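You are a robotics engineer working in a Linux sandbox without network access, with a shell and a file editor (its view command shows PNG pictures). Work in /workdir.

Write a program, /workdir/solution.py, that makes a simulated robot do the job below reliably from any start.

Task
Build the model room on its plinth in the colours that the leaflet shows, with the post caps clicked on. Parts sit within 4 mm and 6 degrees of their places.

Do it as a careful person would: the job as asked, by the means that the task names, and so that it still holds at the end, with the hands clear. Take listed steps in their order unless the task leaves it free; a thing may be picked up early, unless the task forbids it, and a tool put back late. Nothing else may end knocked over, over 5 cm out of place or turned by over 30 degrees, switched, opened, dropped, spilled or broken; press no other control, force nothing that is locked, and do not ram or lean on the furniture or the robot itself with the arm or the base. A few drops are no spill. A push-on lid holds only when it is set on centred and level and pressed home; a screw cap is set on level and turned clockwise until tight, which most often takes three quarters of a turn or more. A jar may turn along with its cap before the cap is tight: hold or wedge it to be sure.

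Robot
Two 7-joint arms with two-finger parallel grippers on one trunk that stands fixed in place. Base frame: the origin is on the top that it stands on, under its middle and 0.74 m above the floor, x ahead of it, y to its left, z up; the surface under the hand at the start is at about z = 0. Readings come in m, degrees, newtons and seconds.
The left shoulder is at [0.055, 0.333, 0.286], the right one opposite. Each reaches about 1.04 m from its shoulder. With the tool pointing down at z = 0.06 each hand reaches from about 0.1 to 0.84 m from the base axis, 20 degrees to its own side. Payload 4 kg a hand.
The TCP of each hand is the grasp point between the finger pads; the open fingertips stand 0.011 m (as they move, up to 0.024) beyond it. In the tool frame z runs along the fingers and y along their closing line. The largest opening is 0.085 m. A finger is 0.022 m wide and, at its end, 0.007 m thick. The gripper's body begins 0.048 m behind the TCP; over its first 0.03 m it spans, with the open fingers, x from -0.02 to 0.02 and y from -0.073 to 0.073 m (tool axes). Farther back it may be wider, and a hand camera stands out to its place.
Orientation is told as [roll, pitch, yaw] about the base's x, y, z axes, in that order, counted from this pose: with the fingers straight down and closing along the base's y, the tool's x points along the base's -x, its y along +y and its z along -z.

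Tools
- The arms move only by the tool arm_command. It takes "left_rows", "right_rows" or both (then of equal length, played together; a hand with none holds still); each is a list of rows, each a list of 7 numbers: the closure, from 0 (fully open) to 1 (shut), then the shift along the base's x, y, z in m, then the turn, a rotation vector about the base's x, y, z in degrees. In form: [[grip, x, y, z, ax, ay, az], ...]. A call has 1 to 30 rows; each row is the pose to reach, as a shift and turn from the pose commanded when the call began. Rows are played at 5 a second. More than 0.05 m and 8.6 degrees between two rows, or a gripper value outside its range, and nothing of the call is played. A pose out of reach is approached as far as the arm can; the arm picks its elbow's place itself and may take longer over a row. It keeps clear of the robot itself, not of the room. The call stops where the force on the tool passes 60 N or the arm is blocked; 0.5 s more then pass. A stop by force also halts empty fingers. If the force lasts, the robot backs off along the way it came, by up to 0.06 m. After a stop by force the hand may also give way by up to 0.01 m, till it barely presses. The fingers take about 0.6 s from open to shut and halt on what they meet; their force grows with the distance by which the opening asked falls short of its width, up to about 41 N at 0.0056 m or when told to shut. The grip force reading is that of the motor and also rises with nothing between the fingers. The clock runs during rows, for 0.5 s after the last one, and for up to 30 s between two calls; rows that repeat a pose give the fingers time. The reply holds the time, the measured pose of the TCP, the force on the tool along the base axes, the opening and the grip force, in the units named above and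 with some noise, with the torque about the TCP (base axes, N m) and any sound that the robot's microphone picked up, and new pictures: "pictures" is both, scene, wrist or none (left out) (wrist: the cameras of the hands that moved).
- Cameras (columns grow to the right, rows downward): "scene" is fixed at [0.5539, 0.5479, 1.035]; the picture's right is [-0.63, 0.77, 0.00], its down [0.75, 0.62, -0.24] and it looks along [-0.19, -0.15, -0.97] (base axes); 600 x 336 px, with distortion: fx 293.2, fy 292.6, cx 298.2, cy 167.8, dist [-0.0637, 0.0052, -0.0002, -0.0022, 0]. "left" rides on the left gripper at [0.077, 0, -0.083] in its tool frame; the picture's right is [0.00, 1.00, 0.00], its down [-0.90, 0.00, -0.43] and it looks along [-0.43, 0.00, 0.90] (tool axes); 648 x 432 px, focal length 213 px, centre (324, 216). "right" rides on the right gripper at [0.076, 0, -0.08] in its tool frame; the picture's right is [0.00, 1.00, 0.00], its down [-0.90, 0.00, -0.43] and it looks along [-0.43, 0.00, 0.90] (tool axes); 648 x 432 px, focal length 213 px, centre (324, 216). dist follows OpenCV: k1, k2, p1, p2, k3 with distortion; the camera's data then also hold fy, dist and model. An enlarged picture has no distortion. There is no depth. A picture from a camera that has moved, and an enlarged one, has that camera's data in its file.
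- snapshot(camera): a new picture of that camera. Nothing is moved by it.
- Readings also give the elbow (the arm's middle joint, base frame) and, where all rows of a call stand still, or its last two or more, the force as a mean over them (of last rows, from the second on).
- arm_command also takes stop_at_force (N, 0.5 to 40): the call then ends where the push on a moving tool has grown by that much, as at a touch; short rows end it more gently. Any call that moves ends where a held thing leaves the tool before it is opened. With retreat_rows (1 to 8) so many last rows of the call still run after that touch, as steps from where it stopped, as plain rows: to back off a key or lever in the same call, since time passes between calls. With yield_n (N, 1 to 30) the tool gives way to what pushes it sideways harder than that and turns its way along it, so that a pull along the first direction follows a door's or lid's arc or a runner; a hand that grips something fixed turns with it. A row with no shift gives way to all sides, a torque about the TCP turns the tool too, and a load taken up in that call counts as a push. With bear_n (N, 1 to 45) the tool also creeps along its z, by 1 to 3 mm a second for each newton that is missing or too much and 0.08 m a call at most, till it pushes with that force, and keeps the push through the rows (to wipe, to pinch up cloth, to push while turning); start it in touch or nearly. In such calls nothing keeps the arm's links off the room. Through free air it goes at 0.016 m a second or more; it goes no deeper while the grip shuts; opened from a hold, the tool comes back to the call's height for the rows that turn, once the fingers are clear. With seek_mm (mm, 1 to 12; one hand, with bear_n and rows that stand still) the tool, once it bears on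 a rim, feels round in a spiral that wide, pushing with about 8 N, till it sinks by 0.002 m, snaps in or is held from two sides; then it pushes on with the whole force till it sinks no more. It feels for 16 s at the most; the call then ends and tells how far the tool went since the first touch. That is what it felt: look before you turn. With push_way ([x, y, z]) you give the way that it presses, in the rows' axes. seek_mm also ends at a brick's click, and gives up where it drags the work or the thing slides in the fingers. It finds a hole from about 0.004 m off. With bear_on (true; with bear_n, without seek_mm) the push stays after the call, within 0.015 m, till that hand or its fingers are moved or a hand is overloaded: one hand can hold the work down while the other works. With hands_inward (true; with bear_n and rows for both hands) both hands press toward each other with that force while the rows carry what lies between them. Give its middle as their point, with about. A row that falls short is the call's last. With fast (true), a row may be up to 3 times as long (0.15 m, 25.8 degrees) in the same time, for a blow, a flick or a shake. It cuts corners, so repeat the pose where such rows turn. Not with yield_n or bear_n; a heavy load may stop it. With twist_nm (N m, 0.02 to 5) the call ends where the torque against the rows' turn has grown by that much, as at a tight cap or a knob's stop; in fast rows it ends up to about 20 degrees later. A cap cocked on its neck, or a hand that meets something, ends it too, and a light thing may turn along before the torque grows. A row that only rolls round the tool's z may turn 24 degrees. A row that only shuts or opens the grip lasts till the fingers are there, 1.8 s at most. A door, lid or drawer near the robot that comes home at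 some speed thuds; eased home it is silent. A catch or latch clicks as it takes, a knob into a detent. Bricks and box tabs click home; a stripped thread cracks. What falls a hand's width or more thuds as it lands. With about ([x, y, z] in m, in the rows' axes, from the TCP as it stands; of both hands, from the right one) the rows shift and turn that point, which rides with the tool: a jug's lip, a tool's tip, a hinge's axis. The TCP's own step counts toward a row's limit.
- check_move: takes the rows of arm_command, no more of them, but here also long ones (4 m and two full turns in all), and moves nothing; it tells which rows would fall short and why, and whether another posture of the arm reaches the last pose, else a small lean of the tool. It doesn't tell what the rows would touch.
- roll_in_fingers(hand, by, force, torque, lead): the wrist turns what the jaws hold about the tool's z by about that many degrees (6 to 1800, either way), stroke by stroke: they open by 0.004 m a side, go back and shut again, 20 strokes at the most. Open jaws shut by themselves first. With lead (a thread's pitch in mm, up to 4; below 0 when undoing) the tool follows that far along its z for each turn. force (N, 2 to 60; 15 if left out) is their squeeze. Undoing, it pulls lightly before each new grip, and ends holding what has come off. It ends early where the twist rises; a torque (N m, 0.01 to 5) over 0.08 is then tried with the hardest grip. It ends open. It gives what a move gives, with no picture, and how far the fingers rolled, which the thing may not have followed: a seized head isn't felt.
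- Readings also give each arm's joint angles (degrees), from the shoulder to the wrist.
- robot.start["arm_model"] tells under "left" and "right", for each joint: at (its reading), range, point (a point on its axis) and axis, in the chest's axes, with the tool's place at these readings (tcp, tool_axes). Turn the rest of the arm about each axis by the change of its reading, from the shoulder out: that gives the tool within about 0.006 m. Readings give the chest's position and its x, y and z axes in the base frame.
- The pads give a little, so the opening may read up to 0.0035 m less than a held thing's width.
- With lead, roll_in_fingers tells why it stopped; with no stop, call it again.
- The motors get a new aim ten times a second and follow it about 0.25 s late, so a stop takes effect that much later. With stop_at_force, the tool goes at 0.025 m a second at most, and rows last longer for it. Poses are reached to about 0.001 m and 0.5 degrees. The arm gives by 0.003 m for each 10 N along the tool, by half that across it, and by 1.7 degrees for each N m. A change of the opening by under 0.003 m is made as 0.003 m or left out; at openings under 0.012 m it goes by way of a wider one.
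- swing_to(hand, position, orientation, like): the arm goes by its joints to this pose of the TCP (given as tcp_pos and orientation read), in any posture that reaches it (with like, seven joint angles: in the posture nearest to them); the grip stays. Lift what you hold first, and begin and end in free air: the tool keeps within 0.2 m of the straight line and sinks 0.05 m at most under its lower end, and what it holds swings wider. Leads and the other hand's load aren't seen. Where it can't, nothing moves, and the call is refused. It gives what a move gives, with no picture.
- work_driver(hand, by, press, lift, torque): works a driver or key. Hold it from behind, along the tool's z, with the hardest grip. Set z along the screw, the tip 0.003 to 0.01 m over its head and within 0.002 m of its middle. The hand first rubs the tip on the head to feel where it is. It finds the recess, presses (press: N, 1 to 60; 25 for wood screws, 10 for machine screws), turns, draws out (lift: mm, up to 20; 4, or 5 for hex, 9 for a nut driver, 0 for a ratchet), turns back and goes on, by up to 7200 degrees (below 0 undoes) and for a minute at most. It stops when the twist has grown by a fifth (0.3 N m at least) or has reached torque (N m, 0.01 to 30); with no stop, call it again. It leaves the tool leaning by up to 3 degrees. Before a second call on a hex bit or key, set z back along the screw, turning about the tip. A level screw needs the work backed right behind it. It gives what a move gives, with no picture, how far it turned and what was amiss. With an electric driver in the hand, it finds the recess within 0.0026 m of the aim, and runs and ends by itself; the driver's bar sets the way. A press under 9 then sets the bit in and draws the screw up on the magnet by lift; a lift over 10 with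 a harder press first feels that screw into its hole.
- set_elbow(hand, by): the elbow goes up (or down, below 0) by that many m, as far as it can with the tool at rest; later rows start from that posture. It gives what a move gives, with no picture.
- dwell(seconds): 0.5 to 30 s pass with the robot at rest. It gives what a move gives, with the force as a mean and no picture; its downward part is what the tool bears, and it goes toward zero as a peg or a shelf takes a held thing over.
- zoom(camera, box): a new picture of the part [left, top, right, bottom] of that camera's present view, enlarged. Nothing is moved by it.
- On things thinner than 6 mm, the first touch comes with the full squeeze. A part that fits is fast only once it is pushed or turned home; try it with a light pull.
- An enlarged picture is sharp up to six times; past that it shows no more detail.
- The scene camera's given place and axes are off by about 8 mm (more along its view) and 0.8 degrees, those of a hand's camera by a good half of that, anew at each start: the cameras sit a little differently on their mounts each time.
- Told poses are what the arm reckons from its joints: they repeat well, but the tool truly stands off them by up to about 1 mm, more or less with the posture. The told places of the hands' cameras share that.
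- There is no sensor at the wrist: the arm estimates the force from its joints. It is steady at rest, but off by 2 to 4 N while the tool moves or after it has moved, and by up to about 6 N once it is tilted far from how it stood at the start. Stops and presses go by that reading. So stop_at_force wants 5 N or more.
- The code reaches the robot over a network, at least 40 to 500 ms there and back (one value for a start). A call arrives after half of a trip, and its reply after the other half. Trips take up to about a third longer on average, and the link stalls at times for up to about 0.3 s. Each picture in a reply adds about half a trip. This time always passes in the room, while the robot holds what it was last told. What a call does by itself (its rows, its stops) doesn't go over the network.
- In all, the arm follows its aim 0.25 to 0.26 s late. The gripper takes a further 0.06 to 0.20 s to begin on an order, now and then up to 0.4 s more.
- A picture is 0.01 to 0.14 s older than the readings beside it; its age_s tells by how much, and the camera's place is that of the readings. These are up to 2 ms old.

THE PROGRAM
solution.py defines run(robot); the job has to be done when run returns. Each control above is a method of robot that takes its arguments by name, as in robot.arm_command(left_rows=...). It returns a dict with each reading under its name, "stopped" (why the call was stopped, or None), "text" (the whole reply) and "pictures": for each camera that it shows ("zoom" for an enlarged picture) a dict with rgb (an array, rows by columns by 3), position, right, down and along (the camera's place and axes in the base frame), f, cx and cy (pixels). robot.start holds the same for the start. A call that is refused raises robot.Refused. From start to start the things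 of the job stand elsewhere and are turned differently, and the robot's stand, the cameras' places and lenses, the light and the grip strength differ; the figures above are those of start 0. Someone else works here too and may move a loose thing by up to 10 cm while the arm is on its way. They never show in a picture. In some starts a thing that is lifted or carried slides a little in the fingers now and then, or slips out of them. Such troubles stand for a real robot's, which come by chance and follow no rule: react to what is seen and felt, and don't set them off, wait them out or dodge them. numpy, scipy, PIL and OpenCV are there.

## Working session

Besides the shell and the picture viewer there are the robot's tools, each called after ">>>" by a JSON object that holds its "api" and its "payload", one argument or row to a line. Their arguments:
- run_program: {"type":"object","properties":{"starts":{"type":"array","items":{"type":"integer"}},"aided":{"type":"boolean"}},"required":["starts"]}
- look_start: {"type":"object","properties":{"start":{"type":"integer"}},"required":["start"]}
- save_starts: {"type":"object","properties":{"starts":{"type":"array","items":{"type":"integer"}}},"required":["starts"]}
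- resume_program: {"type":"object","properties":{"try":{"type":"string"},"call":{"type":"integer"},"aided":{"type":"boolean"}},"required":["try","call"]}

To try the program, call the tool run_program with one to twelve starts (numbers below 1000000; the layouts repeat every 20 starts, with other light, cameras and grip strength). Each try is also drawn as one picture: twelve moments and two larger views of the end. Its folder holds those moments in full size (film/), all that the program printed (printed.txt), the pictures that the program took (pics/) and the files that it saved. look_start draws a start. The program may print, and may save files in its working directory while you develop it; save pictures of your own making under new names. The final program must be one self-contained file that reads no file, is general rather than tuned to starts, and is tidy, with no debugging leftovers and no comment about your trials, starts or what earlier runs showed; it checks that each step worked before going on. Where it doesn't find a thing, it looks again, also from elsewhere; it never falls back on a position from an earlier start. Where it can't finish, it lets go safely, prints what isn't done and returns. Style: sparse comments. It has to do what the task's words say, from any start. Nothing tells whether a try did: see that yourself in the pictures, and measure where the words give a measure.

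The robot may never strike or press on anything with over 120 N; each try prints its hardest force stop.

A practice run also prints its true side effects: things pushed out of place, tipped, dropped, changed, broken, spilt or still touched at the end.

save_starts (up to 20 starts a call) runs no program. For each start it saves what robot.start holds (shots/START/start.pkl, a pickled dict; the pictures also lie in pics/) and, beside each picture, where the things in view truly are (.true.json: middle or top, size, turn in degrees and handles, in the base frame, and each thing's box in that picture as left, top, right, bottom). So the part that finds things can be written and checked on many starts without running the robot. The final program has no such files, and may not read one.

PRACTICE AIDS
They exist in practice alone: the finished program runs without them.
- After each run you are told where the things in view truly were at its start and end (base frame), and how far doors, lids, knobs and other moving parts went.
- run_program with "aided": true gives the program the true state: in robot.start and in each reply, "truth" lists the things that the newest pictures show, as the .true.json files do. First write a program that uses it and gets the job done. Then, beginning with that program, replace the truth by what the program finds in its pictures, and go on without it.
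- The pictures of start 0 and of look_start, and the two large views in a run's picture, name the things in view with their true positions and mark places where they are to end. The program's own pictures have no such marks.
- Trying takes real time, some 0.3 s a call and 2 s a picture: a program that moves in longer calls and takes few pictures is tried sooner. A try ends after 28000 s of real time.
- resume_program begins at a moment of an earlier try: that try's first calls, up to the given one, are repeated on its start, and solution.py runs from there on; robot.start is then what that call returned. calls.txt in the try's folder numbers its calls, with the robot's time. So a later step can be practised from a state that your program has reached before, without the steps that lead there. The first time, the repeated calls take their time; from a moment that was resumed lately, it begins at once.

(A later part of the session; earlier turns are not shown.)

```bash
cd /workdir && grep -n "STRESS" runs/052_start360/log.txt | tail -1; tail -n +$(grep -n "STRESS" runs/052_start360/log.txt | tail -1 | cut -d: -f1) runs/052_start360/log.txt | cut -c1-200 | head -40; ls runs/052_start360/*.pkl; sed -n 45,208p dev/src/p5_plan.py
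```

```text
161:[435]  STRESS drop at (369,328,248)
[435]  STRESS drop at (369,328,248)
[435]  !! do Dropped('the part slipped out of the fingers')
[438] do =========== yellow window wall t=1014 cpu=199
[444]  inspect -> 
       wall/yel q1.07 s0.81 n641 (390.6,363.0,25.2)y-24.1t90.0 true(390,363,25)y156t90
[444]  shove (390.6,363.0,25.2) by(-16.3,-36.5,0.0)
[444]  shove -> False
[444]  drag (389.8,361.2,52.3) pitch0 by(-16.3,-36.5,0.0)
[451]  !! do Trouble('the wall had to be slid clear first')
[454] do =========== yellow window wall t=1078 cpu=239
[460]  inspect -> 
       wall/yel q1.07 s0.82 n642 (384.6,353.0,24.9)y-20.0t90.0 true(384,353,25)y160t90
[460]  shove (384.6,353.0,24.9) by(-13.7,-37.6,0.0)
[460]  shove -> False
[460]  shove (384.6,353.0,24.9) by(-6.8,-18.8,0.0)
[460]  shove -> False
[460]  shove (384.6,353.0,24.9) by(47.0,-17.1,0.0)
[460]  shove -> False
[460]  drag (386.8,347.3,51.4) pitch12 by(47.0,-17.1,0.0)
[467]  !! do Trouble('the wall had to be slid clear first')
[470] do =========== yellow window wall t=1142 cpu=286
[476]  inspect -> 
       wall/yel q1.10 s0.86 n611 (384.6,352.8,25.2)y-20.0t90.0 true(384,353,25)y160t90
[476]  shove (384.6,352.8,25.2) by(-13.7,-37.6,0.0)
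[476]  shove -> False
[476]  shove (384.6,352.8,25.2) by(-6.8,-18.8,0.0)
[476]  shove -> False
[476]  shove (384.6,352.8,25.2) by(47.0,-17.1,0.0)
[476]  shove -> False
[476]  drag (383.9,350.9,52.2) pitch0 by(-13.7,-37.6,0.0)
[483]  !! do Trouble('the wall had to be slid clear first')
[492] inspect -> 
       wall/yel q1.09 s0.84 n642 (384.6,353.0,25.2)y-20.1t90.0 true(384,353,25)y160t90
[492] do =========== yellow window wall t=1220 cpu=333
[498]  inspect -> 
       wall/yel q1.07 s0.83 n637 (384.7,353.0,25.0)y-20.0t90.0 true(384,353,25)y160t90
[498]  shove (384.7,353.0,25.0) by(-13.7,-37.6,0.0)
[498]  shove -> False
[498]  shove (384.7,353.0,25.0) by(-6.9,-18.8,0.0)
[498]  shove -> False
runs/052_start360/meta.pkl
runs/052_start360/plan444.pkl
runs/052_start360/plan460.pkl
runs/052_start360/plan476.pkl
runs/052_start360/plan498.pkl
runs/052_start360/plan514.pkl
runs/052_start360/plan530.pkl
runs/052_start360/plan552.pkl
runs/052_start360/plan568.pkl
runs/052_start360/plan584.pkl
runs/052_start360/plan606.pkl
runs/052_start360/plan622.pkl
runs/052_start360/plan638.pkl
runs/052_start360/plan660.pkl
runs/052_start360/plan676.pkl
runs/052_start360/plan692.pkl
        if ease < 1:
            return np.inf
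        fingers, body = (apply(T, points) for points in arm.skin(opening))
        if self.height(fingers) < 1.2 * MM or body[:, 2].min() < 12 * MM:
            return np.inf
        slack, margin = 1.0, (5 if self.tray_height else 2) * MM
        for rise in rises:
            slack = min(slack, 2 * (self.distance(fingers + rise * way) - 1.2 * MM), self.distance(body + rise * way) - margin)
            if slack < 0:
                return np.inf
        ease = min(ease, arm.ease(shifted(T, 0.1 * way)))
        if ease < 1:
            return np.inf
        return (2 * np.exp(-slack / (4 * MM)) + 2 * np.exp(-ease / 6) + 2 * ramp(body[:, 2].min(), 0.05, 0.012)
                + (angle(T[:3, 2], -Z) / 30) ** 2)


class Grip:
    def __init__(self, shape, R, spot, bite, width):
        self.width, self.across = width * MM, abs(R[2, 1]) > 0.5
        tip = fingertip(self.width)
        self.tool = frame(np.array(spot) * MM + (bite * MM - tip) * R[:, 2], R)
        pad = np.array([(x, self.width / 2 - 1.2 * MM, z) for x in np.arange(-10, 11, 2) * MM
                        for z in tip - np.arange(0.5, 37, 1) * MM])
        self.touch = np.count_nonzero(shape.boxes.distance(apply(self.tool, pad)) < 0)
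        self.cost = 0.0


@functools.cache
def grips(shape):
    """Ways to hold the shape, best first; its flips give the others."""
    length, thickness, height = shape.size / MM
    pitches = [p * s for p in (0, 5, 10, 15, 20, 25, 32, 40, 48, 56) for s in (1, -1)][1:]
    steep = [p * s for p in range(65, 160, 10) for s in (1, -1)]
    if shape is CAP:
        bites = (7.5, 6, 4.5, 3, 1.5, 0, -1.5)
        ways = list(itertools.product(pitches + steep, [(0, 0, -2)], bites))
        ways += itertools.product(pitches[:7], [(-6, 0, -2), (6, 0, -2)], bites)
    elif shape is POST:
        ways = itertools.product(pitches + steep[:8], [(0, 0, z) for z in (44, 20, 0)], (24, 16, 9, 5, 2))
    elif shape is RAIL:
        ways = itertools.product(pitches[:15], [(x, 0, 0) for x in (0, -15, 15, -30, 30)], (5, 3.5, 2, 0.5, -1, -2.5))
    else:
        spots = [(x, 0, height / 2 - 12) for x in (0, -12, 12, -25, 25, -45, 45)]
        ways = list(itertools.product(pitches + steep[:6], spots, (18, 11, 4, 0) if shape.kind == 'wall' else (13, 10, 4, 1, -2)))
        ways += itertools.product((150, 165, 180, 195, 210), [(0, 0, 12 - height / 2)], (10, 4))
    found = [Grip(shape, tool_down(0, pitch), spot, bite, thickness) for pitch, spot, bite in ways]
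    if length > 100:
        ways = itertools.product((0, 180), pitches[:11], (0, -18, 18, -45, 45), (9, 6, 4.5, 3, 1.6, 0.5, -1.5, -3.3))
        found += [Grip(shape, turn(X, 90) @ tool_down(yaw, pitch), (x, 0, 0), bite, height) for yaw, pitch, x, bite in ways]
    for across in (False, True):
        family = [grip for grip in found if grip.across == across and grip.touch]
        for grip in family:
            share = grip.touch / max(other.touch for other in family)
            middle = grip.tool[:3, 3] + 0.012 * grip.tool[:3, 2]
            lever = abs(middle[0]) / {'wall': 0.004, 'dado': 0.008}.get(shape.kind, 0.025)
            grip.cost = -3 * np.log(share) + lever + (shape is POST) * abs(middle[2] - 0.032) / 0.04
            if shape.kind == 'wall':  # a swivel shows only while the camera sees the wall's end face
                grip.cost += 2 * ramp(abs(apply(grip.tool, np.array([77, 0, -83]) * MM)[0]) - length / 2 * MM, 0.025, 0.01)
    return sorted((grip for grip in found if grip.touch > 8), key=lambda grip: grip.cost)


def helper_grips(shape):
    """Holds on an end of a part, with the part upright when the hand is level and its camera is underneath."""
    if shape is POST:
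        grip = Grip(shape, axes(Y, X), (0, 0, -42), 10, 22)
    else:
        grip = Grip(shape, axes(Y, X), (-65, 0, 0), 36, shape.size[1] / MM)
    return [flip @ grip.tool for flip in shape.flips]


def approach(T):
    """The way out from a grip: as nearly upward as the pads allow."""
    return unit(Z - T[2, 1] * T[:3, 1])


def hand_turns(arm, point):
    """Tool axes for reaching down to the point, upright or leaning a little."""
    leans = [np.eye(3)] + [turn(bearing(arm.azimuth(point) + side), by) for by in (12, 24) for side in range(0, 360, 90)]
    return [lean @ tool_down(yaw) for lean in leans for yaw in range(0, 360, 15)]


def choose_touch(arm, room, point, above=6 * MM):
    """The cheapest (cost, tool pose) with the shut fingertips on the point, and room for them from that height up."""
    options = [frame(point - fingertip(0) * R[:, 2], R) for R in hand_turns(arm, point)]
    return cheapest((room.strain(arm, shifted(T, above * Z), 0) + gap(T, arm.aim)[1] / 180 + angle(T[:3, 2], -Z) / 6, T)
                    for T in options)


def choose_shove(arm, room, thing, shift):
    """A tool pose and an opening that put the shut fingers, or else one finger, just behind the part; None if there is none."""
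    points, way = apply(thing.pose, thing.shape.skin), unit(shift)
    aside, options = (points - points.mean(0)) @ np.cross(Z, way), []
    for off in np.unique(np.round(np.array([-0.35, 0, 0.35]) * np.ptp(aside), 2)):
        lane = points[np.abs(aside - off) < 0.012]
        rear = lane[lane @ way < (lane @ way).min() + 4 * MM].mean(0)
        for (opening, behind), R in itertools.product(((0, 0.021), (0, 0.014), (0.07, 0.01), (0.07, 0.005)), hand_turns(arm, rear)):
            if not opening or abs(R[:, 1] @ way) > 0.9:
                middle = rear - behind * way + opening / 2 * np.sign(R[:, 1] @ way) * R[:, 1]
                cost = 20 * abs(off) + 0.01 / behind + angle(R[:, 2], -Z) / 6 + gap(frame(R=R), arm.aim)[1] / 180
                options.append((cost, frame(middle - fingertip(opening) * R[:, 2], R), opening))
    room = Room(room.along(shift).boxes + thing.shape.boxes.at(thing.pose))
    return next((option[1:] for option in sorted(options, key=lambda option: option[0]) if room.strain(arm, *option[1:]) < np.inf), None)


def choose_shift(arm, plinth, clutter, parts):
    """The shortest way for the plinth, clear of the clutter, to where the hand has room over the model and beside it."""
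    places = apply(plinth, np.array([T[:3, 3] for _, _, T in STEPS[:5]]))
    middles = np.reshape([part.pose[:3, 3] * (1, 1, 0) for part in parts], (-1, 3))
    base = PLINTH.boxes.at(plinth)
    clutter = clutter[base.distance(clutter) < 0.21]

    def cost(shift):
        cramped = max(0, *(least - arm.radius(p + shift) for least, p in zip((0.225, 0.225, 0.225, 0.252, 0.252), places)))
        to_model = np.linalg.norm((middles[:, None] - places - shift)[..., :2], axis=2).min(1)
        crowded = np.maximum(0.08 - to_model, 0.042 - base.distance(middles - shift)).clip(0).sum()
        return 5 * cramped + 2 * crowded + np.linalg.norm(shift)

    options = [(cost(np.zeros(3)), np.zeros(3))]
    for degrees in range(-88, 89, 4):
        for shift in np.arange(0.01, 0.2, 0.004)[:, None] * bearing(arm.azimuth(plinth[:3, 3]) + degrees):
            if np.count_nonzero(base.distance(clutter - shift) < 5 * MM) > 2:
                break
            options.append((cost(shift), shift))
    return cheapest(options)[1]


def nudges(thing, boxes):
    """(cost, shift) for short moves of a part that stay clear of the boxes; pushed across, a narrow part may roll."""
    def gaps(shift):
        return boxes.distances(apply(thing.pose, thing.shape.skin) + shift).min(1)

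    along, least = heading(thing.pose[:3, thing.shape.size.argmax()]), np.minimum(gaps(0), 2 * MM) - 2 * MM
    for side, length in [*itertools.product((0, 180), (0.025, 0.05)), *itertools.product((90, -90), (0.02, 0.04))]:
        shift = length * bearing(along + side)
        if all(np.all(gaps(share * shift) > least) for share in np.linspace(0.1, 1, 10)):
            yield 20 * length + 3 * (side in (90, -90)), shift


def choose_grip(arm, room, shape, pose, afterwards, shunned):
    """The cheapest (cost, pose of the part, grip, opening) for which afterwards(grip) has a finite cost too."""
    options = []
    for flip in shape.flips:
        for grip in grips(shape):
            T = pose @ flip @ grip.tool
            if T[2, 2] < -0.5 and abs(T[2, 1]) < 0.8:
                options.append((grip.cost + (np.degrees(np.arccos(min(1, -T[2, 2]))) / 30) ** 2, len(options), flip, grip, T))
    best, later = None, {}
    for bound, _, flip, grip, T in sorted(options):
        if best and bound >= best[0]:
            break
        if later.get(grip, 0) + bound >= (best[0] if best else np.inf):
            continue
        cost, opening = min((room.strain(arm, T, opening, approach(T)) + extra, opening) for extra, opening in (
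            (0, min(grip.width + 16 * MM, WIDE_OPEN)), (1, grip.width + 8 * MM)))
        shut = apply(T, arm.skin(grip.width)[0])
        if cost == np.inf or room.height(shut) < 1.2 * MM or room.distance(shut) < 0.5 * MM:
            continue
        if grip not in later:
            later[grip] = afterwards(grip)
        cost += grip.cost + later[grip] + sum(3.0 for S in shunned if np.all(np.less(gap(S, T), (12 * MM, 25))))
        if cost < (best[0] if best else np.inf):
            best = cost, pose @ flip, grip, opening
    return best
```

View /workdir/runs/052_start360/film.png

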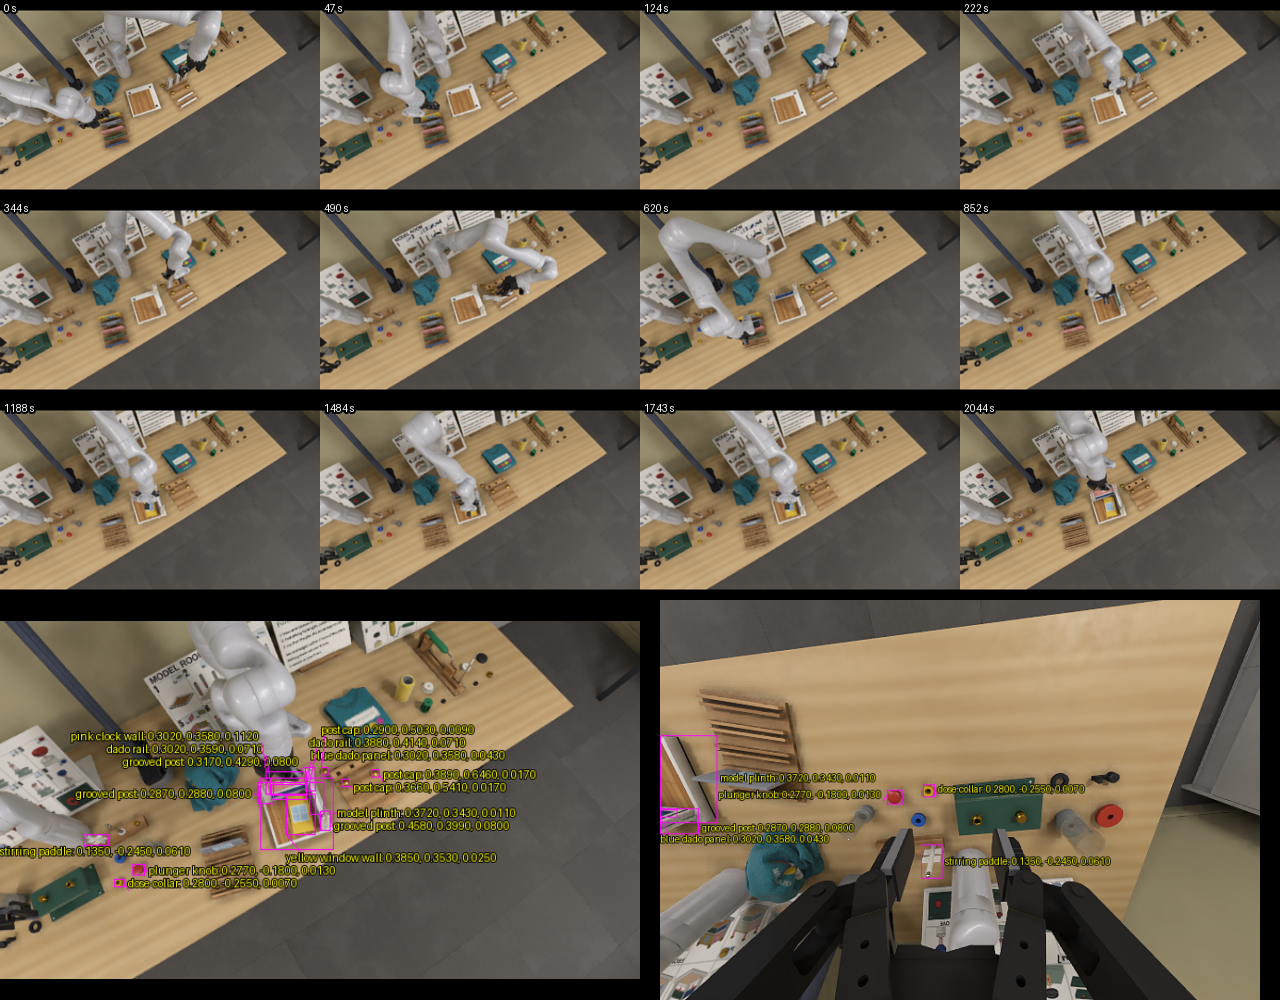

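```bash
cd /workdir && grep "^\[4\(4[5-9]\|5[01]\|6[1-7]\|7[7-9]\|8[0-3]\)\]" runs/052_start360/moves.txt | cut -c1-230; grep -h "drag" -B1 -A4 runs/04[3-9]*/log.txt runs/052_start3[5]*/log.txt runs/052_start374/log.txt | grep -A4 "drag.* by" | grep -v "===" | cut -c1-150 | grep -v "^--" | grep "drag\|true(" | grep -B1 "true(" | head -40
```

```text
[445] arm l  (389.6,361.7,205.0) F (0.8,-1.0,1.3) w 0.0   J(16,11,26,116,-6,55,-63)
[446] arm l stop=15 (389.6,361.0,85.9) F (-0.3,-1.1,0.3) w 0.0   J(11,25,22,126,-18,31,-50)
[447] arm l stop=15 (390.0,360.8,69.8) F (0.8,-0.4,0.0) w 0.0   J(9,28,20,127,-20,28,-49)
[448] arm l stop=7 (389.6,361.6,51.8) F (0.9,-1.7,0.5) w 0.0 TOUCH  J(7,30,18,128,-22,25,-47)
[449] arm l  (389.7,361.6,51.7) F (0.1,-1.7,5.0) w 0.0   J(7,30,18,128,-22,24,-47)
[450] arm l bear=7 (374.3,324.9,51.8) F (-0.3,0.5,8.3) w 0.0   J(15,29,18,131,-23,22,-52)
[451] arm l  (373.2,324.9,89.1) F (-0.5,-1.7,0.2) w 0.0   J(19,23,24,129,-18,30,-57)
[461] arm l  (387.5,346.9,205.9) F (-1.4,-1.7,0.1) w 0.0   J(17,12,10,116,12,56,76)
[462] arm l stop=15 (386.7,347.6,85.6) F (-0.9,-1.7,0.4) w 0.0   J(16,26,10,126,14,32,71)
[463] arm l stop=15 (387.6,347.5,69.0) F (-0.6,-0.8,1.5) w 0.0   J(16,29,10,126,14,29,70)
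[464] arm l stop=7 (386.7,347.3,53.8) F (0.2,-2.0,1.5) w 0.0 TOUCH  J(16,31,11,127,15,26,70)
[465] arm l  (386.6,347.3,53.7) F (-0.7,-1.7,6.1) w 0.0   J(16,31,11,127,15,25,70)
[466] arm l bear=7 (432.5,330.7,53.5) F (-5.2,0.4,7.2) w 0.0   J(16,34,9,118,13,32,70)
[467] arm l  (433.6,330.0,90.9) F (-0.8,-1.9,0.9) w 0.0   J(15,29,8,116,13,38,71)
[477] arm l  (384.0,350.6,204.6) F (-0.7,-1.1,1.1) w 0.0   J(12,10,18,117,-4,54,39)
[478] arm l stop=15 (383.9,351.4,86.1) F (-0.3,0.5,0.8) w 0.0   J(8,24,16,127,-13,30,48)
[479] arm l stop=15 (383.8,351.7,69.5) F (0.4,0.5,2.0) w 0.0   J(7,27,14,128,-15,27,49)
[480] arm l stop=7 (384.2,351.1,51.8) F (0.9,-1.0,1.1) w 0.0 TOUCH  J(6,30,13,129,-16,23,50)
[481] arm l  (384.2,351.1,51.7) F (0.1,-0.9,5.7) w 0.0   J(6,30,13,129,-16,23,50)
[482] arm l bear=7 (370.2,312.5,51.1) F (-0.7,-1.4,4.4) w 0.0   J(13,29,13,131,-17,21,44)
[483] arm l  (370.2,313.8,89.4) F (-1.0,0.1,-0.3) w 0.0   J(16,22,16,130,-13,29,41)
[21]  drag (440.8,587.2,46.2) pitch0 by(0.0,-52.0,0.0)
       rail/whi q1.04 s0.88 n131 (425.4,586.1,15.1)y93.0t0.0 true(424,587,15)y92t180
[26] drag (318.5,385.5,46.0) pitch0 by(108.8,-34.1,0.0)
[33] find_plinth -> (355.7,379.1,0.1) true(355,379,0)y178t0
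[391]  drag (331.4,336.9,60.6) pitch0 by(7.0,39.4,0.0)
       rail/whi q0.92 s0.81 n326 (327.2,348.2,28.9)y170.1t90.0 true(333,347,28)y-10t90
[405]  drag (327.5,350.1,58.4) pitch0 by(3.5,19.7,0.0)
       rail/whi q0.88 s0.75 n344 (327.0,348.2,28.6)y170.1t90.0 true(333,347,28)y-10t90
[425]  drag (333.6,349.2,57.8) pitch0 by(3.4,19.7,0.0)
       rail/whi q1.04 s0.86 n330 (333.3,347.1,28.7)y-9.9t90.0 true(333,347,28)y-10t90
[439]  drag (335.2,346.7,58.3) pitch0 by(24.6,-4.3,0.0)
       rail/whi q1.08 s0.88 n314 (333.4,347.0,28.5)y-9.8t90.0 true(333,347,28)y-10t90
[453]  drag (333.8,348.9,58.0) pitch0 by(3.4,19.7,0.0)
       rail/whi q1.01 s0.84 n319 (333.3,347.7,29.1)y-9.8t90.0 true(333,348,28)y-10t90
[473]  drag (333.9,349.5,58.0) pitch0 by(3.4,19.7,0.0)
       rail/whi q1.07 s0.87 n328 (333.3,347.1,28.1)y170.2t90.0 true(333,347,28)y-10t90
[487]  drag (333.6,349.1,57.7) pitch0 by(3.4,19.7,0.0)
       rail/whi q1.07 s0.87 n340 (333.6,347.9,28.6)y170.2t90.0 true(333,348,28)y-10t90
[501]  drag (333.9,349.9,58.2) pitch0 by(3.4,19.7,0.0)
       rail/whi q1.01 s0.83 n323 (333.6,348.1,28.3)y170.3t90.0 true(333,348,28)y-10t90
[521]  drag (329.3,349.0,58.1) pitch0 by(24.6,-4.2,0.0)
       rail/whi q1.07 s0.88 n327 (333.5,348.2,28.5)y170.3t90.0 true(333,348,28)y-10t90
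[535]  drag (333.8,350.2,58.0) pitch0 by(3.4,19.7,0.0)
       rail/whi q1.08 s0.88 n331 (333.6,347.9,28.1)y170.3t90.0 true(333,348,28)y-10t90
[549]  drag (333.9,349.9,57.6) pitch0 by(3.4,19.7,0.0)
       rail/whi q1.02 s0.83 n320 (333.4,347.3,27.9)y170.3t90.0 true(333,347,28)y-10t90
[569]  drag (333.9,349.3,57.1) pitch0 by(3.4,19.7,0.0)
       rail/whi q1.06 s0.86 n333 (333.6,347.1,28.4)y170.3t90.0 true(333,347,28)y-10t90
[583]  drag (333.9,349.1,57.9) pitch0 by(3.4,19.7,0.0)
       rail/whi q1.08 s0.87 n335 (333.5,347.2,28.3)y170.3t90.0 true(333,347,28)y-10t90
[597]  drag (333.8,349.2,57.8) pitch0 by(3.4,19.7,0.0)
       rail/whi q1.03 s0.85 n328 (333.5,346.4,28.5)y-9.8t90.0 true(333,347,28)y-10t90
--
[26] drag (373.5,314.3,46.0) pitch0 by(45.3,-63.5,0.0)
[33] find_plinth -> (381.7,313.5,-0.1) true(382,314,0)y87t0
[26] drag (426.3,374.2,46.1) pitch0 by(21.1,6.2,0.0)
[33] find_plinth -> (372.9,357.7,-0.0) true(373,357,0)y29t0
[26] drag (397.1,356.8,46.1) pitch0 by(58.0,-1.7,0.0)
[33] find_plinth -> (382.5,358.1,-0.0) true(382,359,0)y155t0
[278]  drag (459.3,582.2,48.3) pitch0 by(-6.4,-49.6,0.0)
```

```bash
cd /workdir && for s in 362 374; do echo == $s; tail -n +$(grep -n "STRESS drop" runs/052_start$s/log.txt | tail -1 | cut -d: -f1) runs/052_start$s/log.txt | grep -v "shove -> False\|do ====\|inspect ->" | cut -c1-170 | head -48; done; cat dev/t27.py | head -30
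```

```text
== 362
[526]  STRESS drop at (340,251,259)
[526]  !! do Dropped('the part slipped out of the fingers')
[563]  sweep -> cap/go1.18(340,590) cap/go1.14(357,519) wall/ye1.07(373,132) cap/go1.06(458,684) cap/go0.54(80,-122)
       wall/yel q1.10 s0.85 n630 (372.4,131.7,22.9)y-83.2t90.0 true(373,132,23)y-83t90
[569]  pick wall/yel q1.10 s0.85 n630 (372.4,131.7,22.9)y-83.2t90.0 true(373,132,23)y-83t90 grip(2,-12,0) pitch90 cost0.2 open84
[571]    > arm l  (368.2,126.7,79.0) F (-0.9,-0.2,3.9) w 0.0844 the force on the tool passed its limit at 64 N (the readings are from  
[571]   !! pick Trouble('the left hand did not get where it was sent')
       wall/yel q1.08 s0.84 n642 (377.1,131.4,23.1)y-83.6t90.0 true(377,132,23)y-84t90
[580]  pick wall/yel q1.08 s0.84 n642 (377.1,131.4,23.1)y-83.6t90.0 true(377,132,23)y-84t90 grip(-1,-12,0) pitch90 cost0.9 open84
[581]    > arm l  (368.1,128.2,80.7) F (-2.5,0.0,2.8) w 0.0844 the force on the tool passed its limit at 67 N (the readings are from  
[581]   !! pick Trouble('the left hand did not get where it was sent')
       wall/yel q1.06 s0.82 n642 (382.4,132.5,22.8)y-83.4t90.0 true(383,133,23)y-84t90
[590]  pick wall/yel q1.06 s0.82 n642 (382.4,132.5,22.8)y-83.4t90.0 true(383,133,23)y-84t90 grip(-3,-12,0) pitch90 cost2.2 open84
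[597]   !! pick Trouble('the fingers did not close on the wall')
       wall/yel q1.05 s0.85 n642 (386.3,131.3,22.8)y-84.6t90.0 true(386,131,23)y-85t90
[606]  pick wall/yel q1.05 s0.85 n642 (386.3,131.3,22.8)y-84.6t90.0 true(386,131,23)y-85t90 grip(2,-12,0) pitch90 cost0.2 open84
[614]   !! pick Trouble('the fingers did not close on the wall')
       wall/yel q1.00 s0.82 n642 (391.3,130.7,23.0)y-84.4t90.0 true(391,131,23)y-84t90
[623]  pick wall/yel q1.00 s0.82 n642 (391.3,130.7,23.0)y-84.4t90.0 true(391,131,23)y-84t90 grip(-2,-12,0) pitch90 cost0.2 open84
[630]   !! pick Trouble('the fingers did not close on the wall')
       wall/yel q1.05 s0.85 n642 (394.3,130.7,22.9)y-84.7t90.0 true(394,131,23)y-85t90
[639]  shove (394.3,130.7,22.9) by(2.3,-24.9,0.0)
[647]  shove -> True
[647]  !! do Trouble('the wall had to be slid clear first')
       wall/yel q1.01 s0.82 n642 (398.7,111.3,22.7)y-81.5t90.0 true(399,111,23)y-82t90
[656]  pick wall/yel q1.01 s0.82 n642 (398.7,111.3,22.7)y-81.5t90.0 true(399,111,23)y-82t90 grip(2,-12,0) pitch90 cost0.2 open84
[658]   !! pick Trouble('the wall is not where it was')
       wall/yel q0.89 s0.80 n642 (419.0,109.7,22.9)y-87.0t90.0 true(419,110,23)y-87t90
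[667]  pick wall/yel q0.89 s0.80 n642 (419.0,109.7,22.9)y-87.0t90.0 true(419,110,23)y-87t90 grip(2,-12,0) pitch90 cost0.2 open84
[676]   !! pick Trouble('the fingers did not close on the wall')
       wall/yel q1.04 s0.85 n642 (423.8,108.8,22.9)y-86.4t90.0 true(424,109,23)y-87t90
[685]  pick wall/yel q1.04 s0.85 n642 (423.8,108.8,22.9)y-86.4t90.0 true(424,109,23)y-87t90 grip(-2,-12,0) pitch90 cost0.2 open84
[692]   !! pick Trouble('the fingers did not close on the wall')
       wall/yel q0.94 s0.80 n642 (428.7,108.5,23.1)y-86.9t90.0 true(429,109,23)y-87t90
[701]  pick wall/yel q0.94 s0.80 n642 (428.7,108.5,23.1)y-86.9t90.0 true(429,109,23)y-87t90 grip(-3,-12,0) pitch90 cost2.2 open84
[707]   !! pick Trouble('the fingers met something beside the wall')
       wall/yel q0.94 s0.81 n642 (428.8,108.5,22.8)y-86.9t90.0 true(429,109,23)y-87t90
[716]  pick wall/yel q0.94 s0.81 n642 (428.8,108.5,22.8)y-86.9t90.0 true(429,109,23)y-87t90 grip(3,-12,0) pitch90 cost2.2 open84
[722]   !! pick Trouble('the fingers met something beside the wall')
       wall/yel q0.94 s0.80 n642 (428.9,108.5,23.2)y-86.9t90.0 true(429,109,23)y-87t90
[731]  shove (428.9,108.5,23.2) by(-1.4,25.0,0.0)
[738]  shove -> True
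[738]  !! do Trouble('the wall had to be slid clear first')
       wall/yel q1.02 s0.83 n642 (427.5,130.8,22.8)y-86.5t90.0 true(428,131,23)y-87t90
[747]  pick wall/yel q1.02 s0.83 n642 (427.5,130.8,22.8)y-86.5t90.0 true(428,131,23)y-87t90 grip(2,-12,0) pitch90 cost0.2 open84
[755]   !! pick Trouble('the fingers did not close on the wall')
       wall/yel q0.99 s0.82 n642 (431.9,129.9,23.0)y-86.1t90.0 true(432,130,23)y-86t90
[764]  pick wall/yel q0.99 s0.82 n642 (431.9,129.9,23.0)y-86.1t90.0 true(432,130,23)y-86t90 grip(-2,-12,0) pitch90 cost0.2 open84
== 374
[95]  STRESS drop at (307,540,227)
[95]  !! do Dropped('the part slipped out of the fingers')
       post/whi q1.15 s0.81 n283 (385.9,511.3,26.7)y92.1t84.4 true(382,515,31)y45t84
       cap/gol q1.07 s0.84 n182 (239.9,525.7,12.0)y-1.3t27.1 true(240,525,13)y-98t26
       cap/gol q1.07 s0.83 n168 (358.9,586.8,16.2)y-0.4t2.5 true(359,587,17)y161t0
       post/whi q1.16 s0.85 n180 (212.2,418.4,11.9)y-135.8t90.0 true(217,417,16)y168t90
       rail/whi q0.94 s0.80 n269 (213.7,425.3,10.8)y-9.4t0.0 true(395,590,15)y90t0
[110]  pick post/whi q1.15 s0.81 n283 (385.9,511.3,26.7)y92.1t84.4 true(382,515,31)y45t84 grip(-12,0,35) pitch40 cost2.2 open38
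[116]  pick -> w0.022
[120]  measure_hold -> post/whi q0.66 s0.68 n104 (330.0,449.9,124.3)y-93.8t0.5 true(331,450,124)y-4t0 hold(11.9,-0.6,33.6)(-0.1,39.6,-0.2)
[125]   measure_hold -> post/whi q0.68 s0.60 n72 (329.9,446.1,103.1)y-93.8t0.3 true(330,446,103)y-4t0 hold(12.3,-0.1,34.5)(-0.2,39.5,-0.2)
[127]  plant -> True tcp(331.2,464.4,119.2) seat(331.6,462.0,119.8) () true(330,451,85)y-3t1
[135]  find_in_place -> off(0.1,-0.3,0.2)t0.1 seat(330.1,450.8,85.1) true(330,450,85)y-3t0
[135]  measure_pegs -> (-72.1,72.1) (72.0,72.1)
       post/whi q1.18 s0.86 n257 (212.2,418.5,11.6)y-174.4t90.0 true(217,417,16)y168t90
[141]  shove (212.2,418.5,11.6) by(-24.7,4.1,0.0)
[141]  shove (212.2,418.5,11.6) by(-49.3,8.2,0.0)
[141]  drag (223.4,422.9,44.6) pitch24 by(-24.7,4.1,0.0)
[148]  !! do Trouble('the post had to be slid clear first')
       post/whi q1.25 s0.92 n248 (187.1,420.9,11.9)y86.1t90.0 true(192,420,16)y171t90
[157]  shove (187.1,420.9,11.9) by(-24.7,3.9,0.0)
[164]  shove -> True
[164]  !! do Trouble('the post had to be slid clear first')
       post/whi q1.23 s0.91 n240 (163.3,422.6,11.0)y-156.0t90.0 true(169,422,16)y171t90
[173]  shove (163.3,422.6,11.0) by(24.7,-4.0,0.0)
[173]  shove (163.3,422.6,11.0) by(3.2,19.7,0.0)
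[180]  shove -> True
[180]  !! do Trouble('the post had to be slid clear first')
       post/whi q1.23 s0.92 n246 (165.2,436.3,11.3)y57.9t90.0 true(171,436,16)y-179t90
[189]  shove (165.2,436.3,11.3) by(25.0,0.5,0.0)
[189]  shove (165.2,436.3,11.3) by(50.0,1.0,0.0)
[189]  drag (178.9,443.2,44.3) pitch24 by(25.0,0.5,0.0)
[196]  !! do Trouble('the post had to be slid clear first')
       post/whi q1.14 s0.83 n257 (189.1,436.3,11.6)y-131.0t90.0 true(194,436,16)y-179t90
[205]  shove (189.1,436.3,11.6) by(25.0,0.5,0.0)
[205]  shove (189.1,436.3,11.6) by(0.4,-20.0,0.0)
[212]  shove -> True
[212]  !! do Trouble('the post had to be slid clear first')
       post/whi q1.15 s0.85 n243 (189.2,416.1,11.8)y93.7t90.0 true(194,416,16)y179t90
[221]  shove (189.2,416.1,11.8) by(25.0,-0.3,0.0)
[221]  drag (202.0,423.4,44.7) pitch24 by(0.3,20.0,0.0)
[228]  !! do Trouble('the post had to be slid clear first')
       post/whi q1.24 s0.92 n243 (188.8,417.0,12.3)y54.9t90.0 true(194,417,16)y179t90
[237]  shove (188.8,417.0,12.3) by(25.0,-0.3,0.0)
[237]  shove (188.8,417.0,12.3) by(-25.0,0.3,0.0)
[244]  shove -> True
[244]  !! do Trouble('the post had to be slid clear first')
       post/whi q1.04 s0.82 n90 (165.4,419.2,10.6)y-39.2t90.0 true(171,419,16)y-179t90
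from data import *
import collections
QT=collections.namedtuple('QT','shape pose quality')
def planner(run,n):
    p=pickle.load(open(f'/workdir/runs/{run}/plan{n}.pkl','rb'))
    s=int(run.split('start')[1])%20
    st=pickle.load(open(f'/workdir/shots/{s}/start.pkl','rb'))
    r=FakeRobot(); r.start=st; b=Builder(r)
    if p['side']=='right': b.arm,b.helper=b.helper,b.arm
    b.loose=[QT(PARTS[i],T,1.0) for i,T in p['loose']]; b.trays=p['trays']; b.stands=Boxes(**p['stands']); b.other_hand=Boxes(**p['other']); b.plinth=p['plinth']
    b.built={n:(s,T) for n,s,T in STEPS if n in p['built']}; b.tops=p['tops']; b.shunned=p['shunned']
    return b,Thing(PARTS[p['thing'][0]],p['thing'][1])
if __name__=='__main__':
    b,th=planner('024_start13',131)
    name,sh,T=STEPS[3]; arm=b.arm
    seat=b.seat(sh,T)[0]; print(seat[:3,3],arm.radius(seat[:3,3]))
    room=b.room().around(seat[:3,3])
    for g in grips(sh)[:40]:
      if abs(g.tool[0,3])<.03 and not g.across:
        out=[]
        for f in sh.flips:
            for early in (0,.016,.034):
                G=shifted(seat@f@g.tool,early*Z)
                fi,bo=(apply(G,p) for p in arm.skin(g.width+8*MM))
                out.append(f"{arm.ease(G):.0f},{arm.ease(shifted(G,.1*Z)):.0f}/{min(room.distance(fi+r*Z) for r in (0,.015,.04,.07))*1e3:.0f},{min(room.distance(bo+r*Z) for r in (0,.015,.04,.07))*1e3:.0f}")
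        print(np.round(g.tool[:3,3]*1e3),round(np.degrees(np.arctan2(g.tool[0,2],-g.tool[2,2]))),f'{g.cost:.1f}',' '.join(out))
    print([arm.posture(seat@f@grips(sh)[0].tool)[:3] for f in sh.flips])
```

View /workdir/runs/052_start362/film.png

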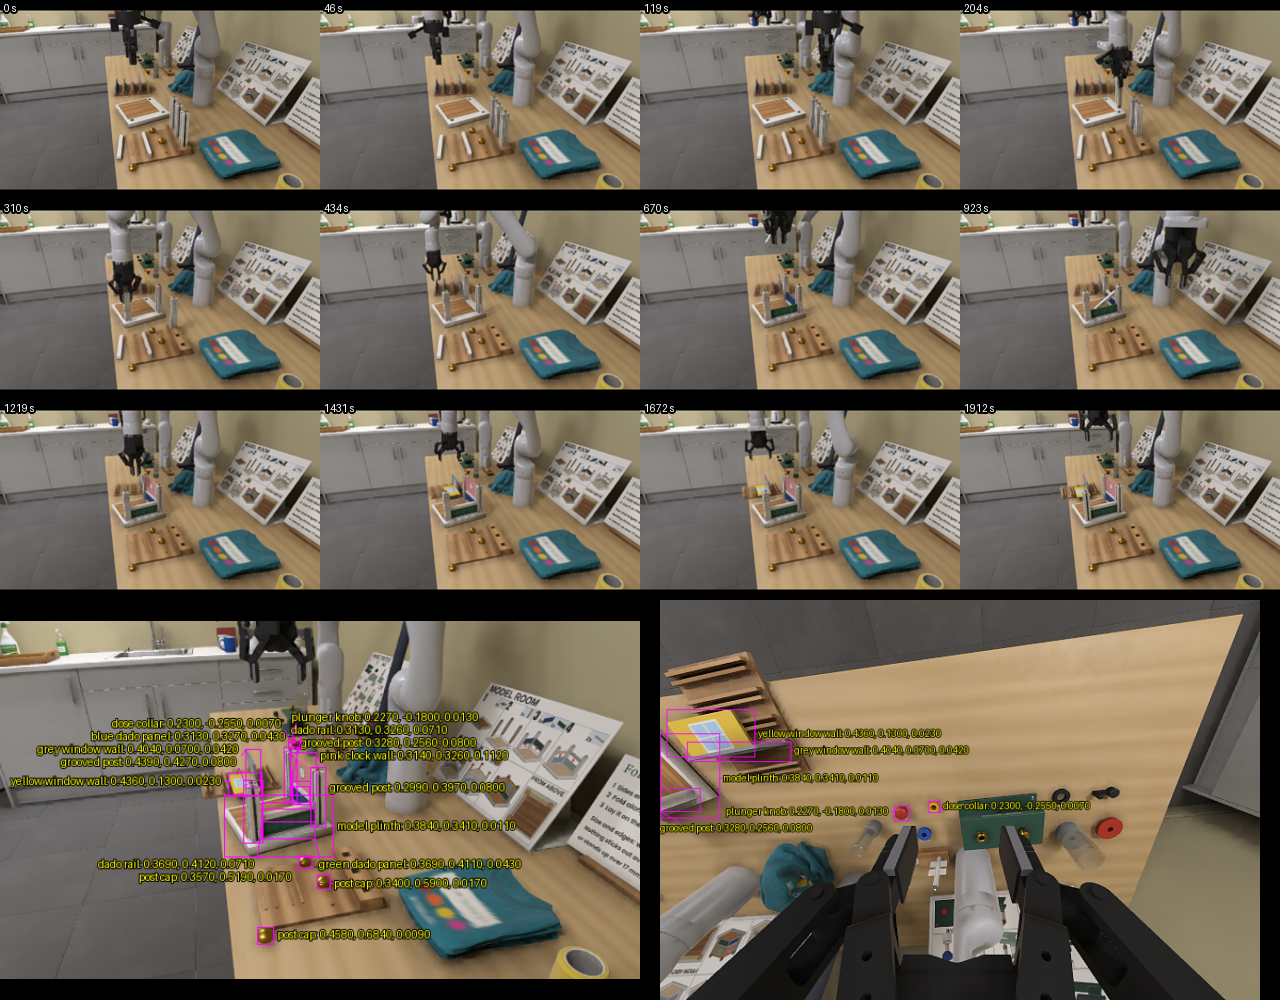

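```bash
cd /workdir; sed -n 1,110p dev/src/p2_parts.py; grep -n "^class \|^def \|    def " dev/src/p3_vision.py
```

```text
# ---------------------------------------------------------------- the kit and the hand (sizes in mm)

OUTLINE, MARK, SMOOTH, DETAIL = range(4)


def edge(a, b, face1, face2, sort, step=3.0):
    """Samples along an edge: point, tangent, the normals of its two faces and its sort."""
    a, b = np.array(a, float), np.array(b, float)
    n = max(1, round(np.linalg.norm(b - a) / step))
    return [np.r_[(a + (b - a) * (i + 0.5) / n) * MM, unit(b - a), face1, face2, sort] for i in range(n)]


def prism(outline, z0, z1, sort=OUTLINE, step=3.0, short=1.5):
    """Edges of an upright prism over an anticlockwise outline."""
    rows, points = [], [np.r_[p, 0.0] for p in outline]
    for a, b, c in zip(points, points[1:] + points[:1], points[2:] + points[:2]):
        side, following = unit(np.cross(b - a, Z)), unit(np.cross(c - b, Z))
        fine = step if np.linalg.norm(b - a) > 30 else short
        rows += edge(a + z1 * Z, b + z1 * Z, side, Z, sort, fine) + edge(a + z0 * Z, b + z0 * Z, side, -Z, sort, fine)
        if np.cross(side, following)[2] > 0:
            rows += edge(b + z0 * Z, b + z1 * Z, side, following, sort, step if z1 - z0 > 30 else 2.0)
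    return rows


def lathe(profile, sort=OUTLINE, n=48, sharp=9):
    """Edges of a turned body; the profile lists (radius, height) from the bottom up, the first few of them sharp."""
    profile = np.array(profile, float)
    normals = [np.array([0.0, -1.0])] + [unit(np.array([b[1] - a[1], a[0] - b[0]])) for a, b in zip(profile, profile[1:])]
    normals.append(np.array([0.0, 1.0]))
    rows = []
    for k in range(n):
        before, here, middle, after = (turn(Z, 360 * (k + d) / n) for d in (-0.5, 0, 0.5, 1))
        for i, (r, z) in enumerate(profile):
            below, above = (np.array([m[0], 0, m[1]]) for m in normals[i:i + 2])
            p = np.array([r, 0, z])
            rows += edge(here @ p, after @ p, middle @ below, middle @ above, sort if i < sharp else SMOOTH, 99)
            if i + 1 < len(profile):
                q = np.array([profile[i + 1, 0], 0, profile[i + 1, 1]])
                rows += edge(here @ p, here @ q, before @ above, middle @ above, SMOOTH if sort == OUTLINE else -1, 2.0)
    return [r for r in rows if r[12] >= 0]


def rectangle(x0, x1, y0, y1):
    return [(x0, y0), (x1, y0), (x1, y1), (x0, y1)]


def patch(outline, z, step):
    """The border of a flat patch that is not of the part's colour."""
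    rows, points = [], [np.r_[p, z] for p in outline]
    for a, b in zip(points, points[1:] + points[:1]):
        rows += edge(a, b, -unit(np.cross(b - a, Z)), Z, MARK, step)
    return rows


class Shape:
    def __init__(self, kind, colour, size, boxes, edges, flips):
        self.kind, self.colour, self.size, self.boxes = kind, colour, np.array(size) * MM, boxes
        self.edges = np.array(edges)
        self.flips = [frame(R=R) for R in flips]
        self.skin = boxes.skin(6 * MM)


def panel_shape(kind, colour, height, picture):
    h = height / 2
    edges, face = np.array(prism(rectangle(-65, 65, -3, 3), -h, h, short=0.5)), np.array(patch(picture, 3, 3.0))
    if kind == 'dado':
        edges[(edges[:, 2] < face[:, 1].max()) & (np.abs(edges[:, 4]) < 0.5), 12] = DETAIL
        face = face[face[:, 7] < -0.5]
    for R in (turn(X, 90), turn(Z, 180) @ turn(X, 90)):
        edges = np.vstack([edges, np.c_[(face[:, :12].reshape(-1, 4, 3) @ R.T).reshape(-1, 12), face[:, 12]]])
    return Shape(kind, colour, (130, 6, height), Boxes.spans((-65, 65, -3, 3, -h, h)), edges, [np.eye(3), turn(Z, 180)])


def post_shape():
    side = [(11, -11), (11, -3.5), (6, -3.5), (6, 3.5), (11, 3.5)]
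    section = [tuple((turn(Z, 90 * k) @ np.r_[p, 0])[:2]) for k in range(4) for p in side]
    bars = [(3.5 * i, 11 * i, 3.5 * j, 11 * j, -63, 62) for i in (-1, 1) for j in (-1, 1)]
    boxes = Boxes.spans(*bars, (-6, 6, -6, 6, -63, 62), (-2.8, 2.8, -2.8, 2.8, 62, 71), (-6.7, 6.7, -6.7, 6.7, -81, -63))
    edges = prism(section, -63, 62, step=5.0) + lathe([(4, 63), (4, 70), (3, 71)], DETAIL, 24)
    edges += prism(rectangle(-6.7, 6.7, -6.7, 6.7), -80.7, -63, DETAIL)
    return Shape('post', 'white', (22, 22, 126), boxes, edges, [turn(Z, 90 * k) for k in range(4)])


def foot_shape():
    """The part of a post's tenon that stands out farther than its peg would."""
    edges = [row for row in prism(rectangle(-6.7, 6.7, -6.7, 6.7), -80.7, -63, DETAIL) if row[2] < -69 * MM]
    return Shape('foot', 'wood', (13.4, 13.4, 12), POST.boxes, edges, [])


def peg_shape():
    return Shape('peg', 'wood', (8, 8, 8), Boxes.spans((-2.8, 2.8, -2.8, 2.8, 0, 8)), lathe([(4, 0), (4, 7), (3, 8)], n=36), [])


def rail_shape():
    """A bar with rounded edges, and a sharp tongue at each end."""
    edges = [row for row in prism(rectangle(-65, 65, -3, 3), -7, 7, step=2.0, short=0.5) if abs(row[0]) > 60 * MM]
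    half = np.array([60.0, 6.0, 7.0])
    for along, (i, j) in enumerate(((1, 2), (0, 2), (0, 1))):
        for si, sj in itertools.product((-1, 1), repeat=2):
            way, u, v = np.eye(3)[along], si * np.eye(3)[i], sj * np.eye(3)[j]
            for face, other in ((u, v), (v, u)):
                middle, reach = (u + v) * half - 1.2 * other, way * (half - 1.5)
                rows = edge(middle - reach, middle + reach, face, unit(u + v), SMOOTH, 3.0 if along == 0 else 1.5)
                edges += [row for row in rows if along != 1 or abs(row[1]) > 3 * MM]
    return Shape('rail', 'white', (130, 12, 14), Boxes.spans((-59.3, 59.3, -5.5, 5.5, -6.5, 6.5), (-65, 65, -3, 3, -7, 7)),
                 edges, [np.eye(3), turn(Z, 180), turn(X, 180), turn(Y, 180)])


5:def told_pose(picture):
10:class Camera:
13:    def __init__(self, picture, tool=np.eye(4)):
19:    def frame_box(self, tool, points):
29:def ramp(v, zero, one):
33:def sample(image, pixels):
40:class View:
41:    def __init__(self, picture, camera, hand=None):
51:    def pose(self):
55:    def eye(self):
58:    def project(self, points, margin=1):
70:    def smooth(self):
78:    def tint(self, colour):
84:    def cover(self, boxes):
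99:def tint(rgb, colour):
103:    def band(low, high, soft):
119:def share_seen(views, colour, points, screens):
129:def balance_on_plinth(views, plinth):
143:def visible_edges(shape, pose, view, screens):
168:def match_edges(shape, pose, view, screens, reach):
192:def surface(shape, pose, views, screens):
205:def cap_faces(pose, views, screens):
220:def tenon_seen(pose, views, screens):
225:def run_on(shape, pose, views, screens):
237:def skirting(pose, views, screens):
249:def twist(T):
253:def untwist(v):
257:def leeway(shift, degrees):
262:class Fit:
265:    def __init__(self, shape, guess, views, spread, screens=None, reach=(10, 7, 5, 3, 2, 1.2, 1.2), camera=None, pivot=0 * Z):
301:    def camera_rows(self, view, point, across):
309:def plinth_pattern(yaw, cell):
320:def plinth_guesses(view, cell=0.005):
346:class Hull:
349:    def __init__(self, views, colours, centre, radius, known):
364:    def cells(self, colour):
368:    def bars(self):
377:        def mean(offsets, power=1.0):
397:def clusters(points, link):
407:def main_axes(points):
411:def bar_guesses(shape, middle, way):
424:def panel_guesses(shape, cloud):
442:def cap_guesses(middle):
447:def candidates(hull, shapes):
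463:def best_fit(guesses, views, screens, spread=leeway(12, 15)):
467:def distinct(fits, taken):
```

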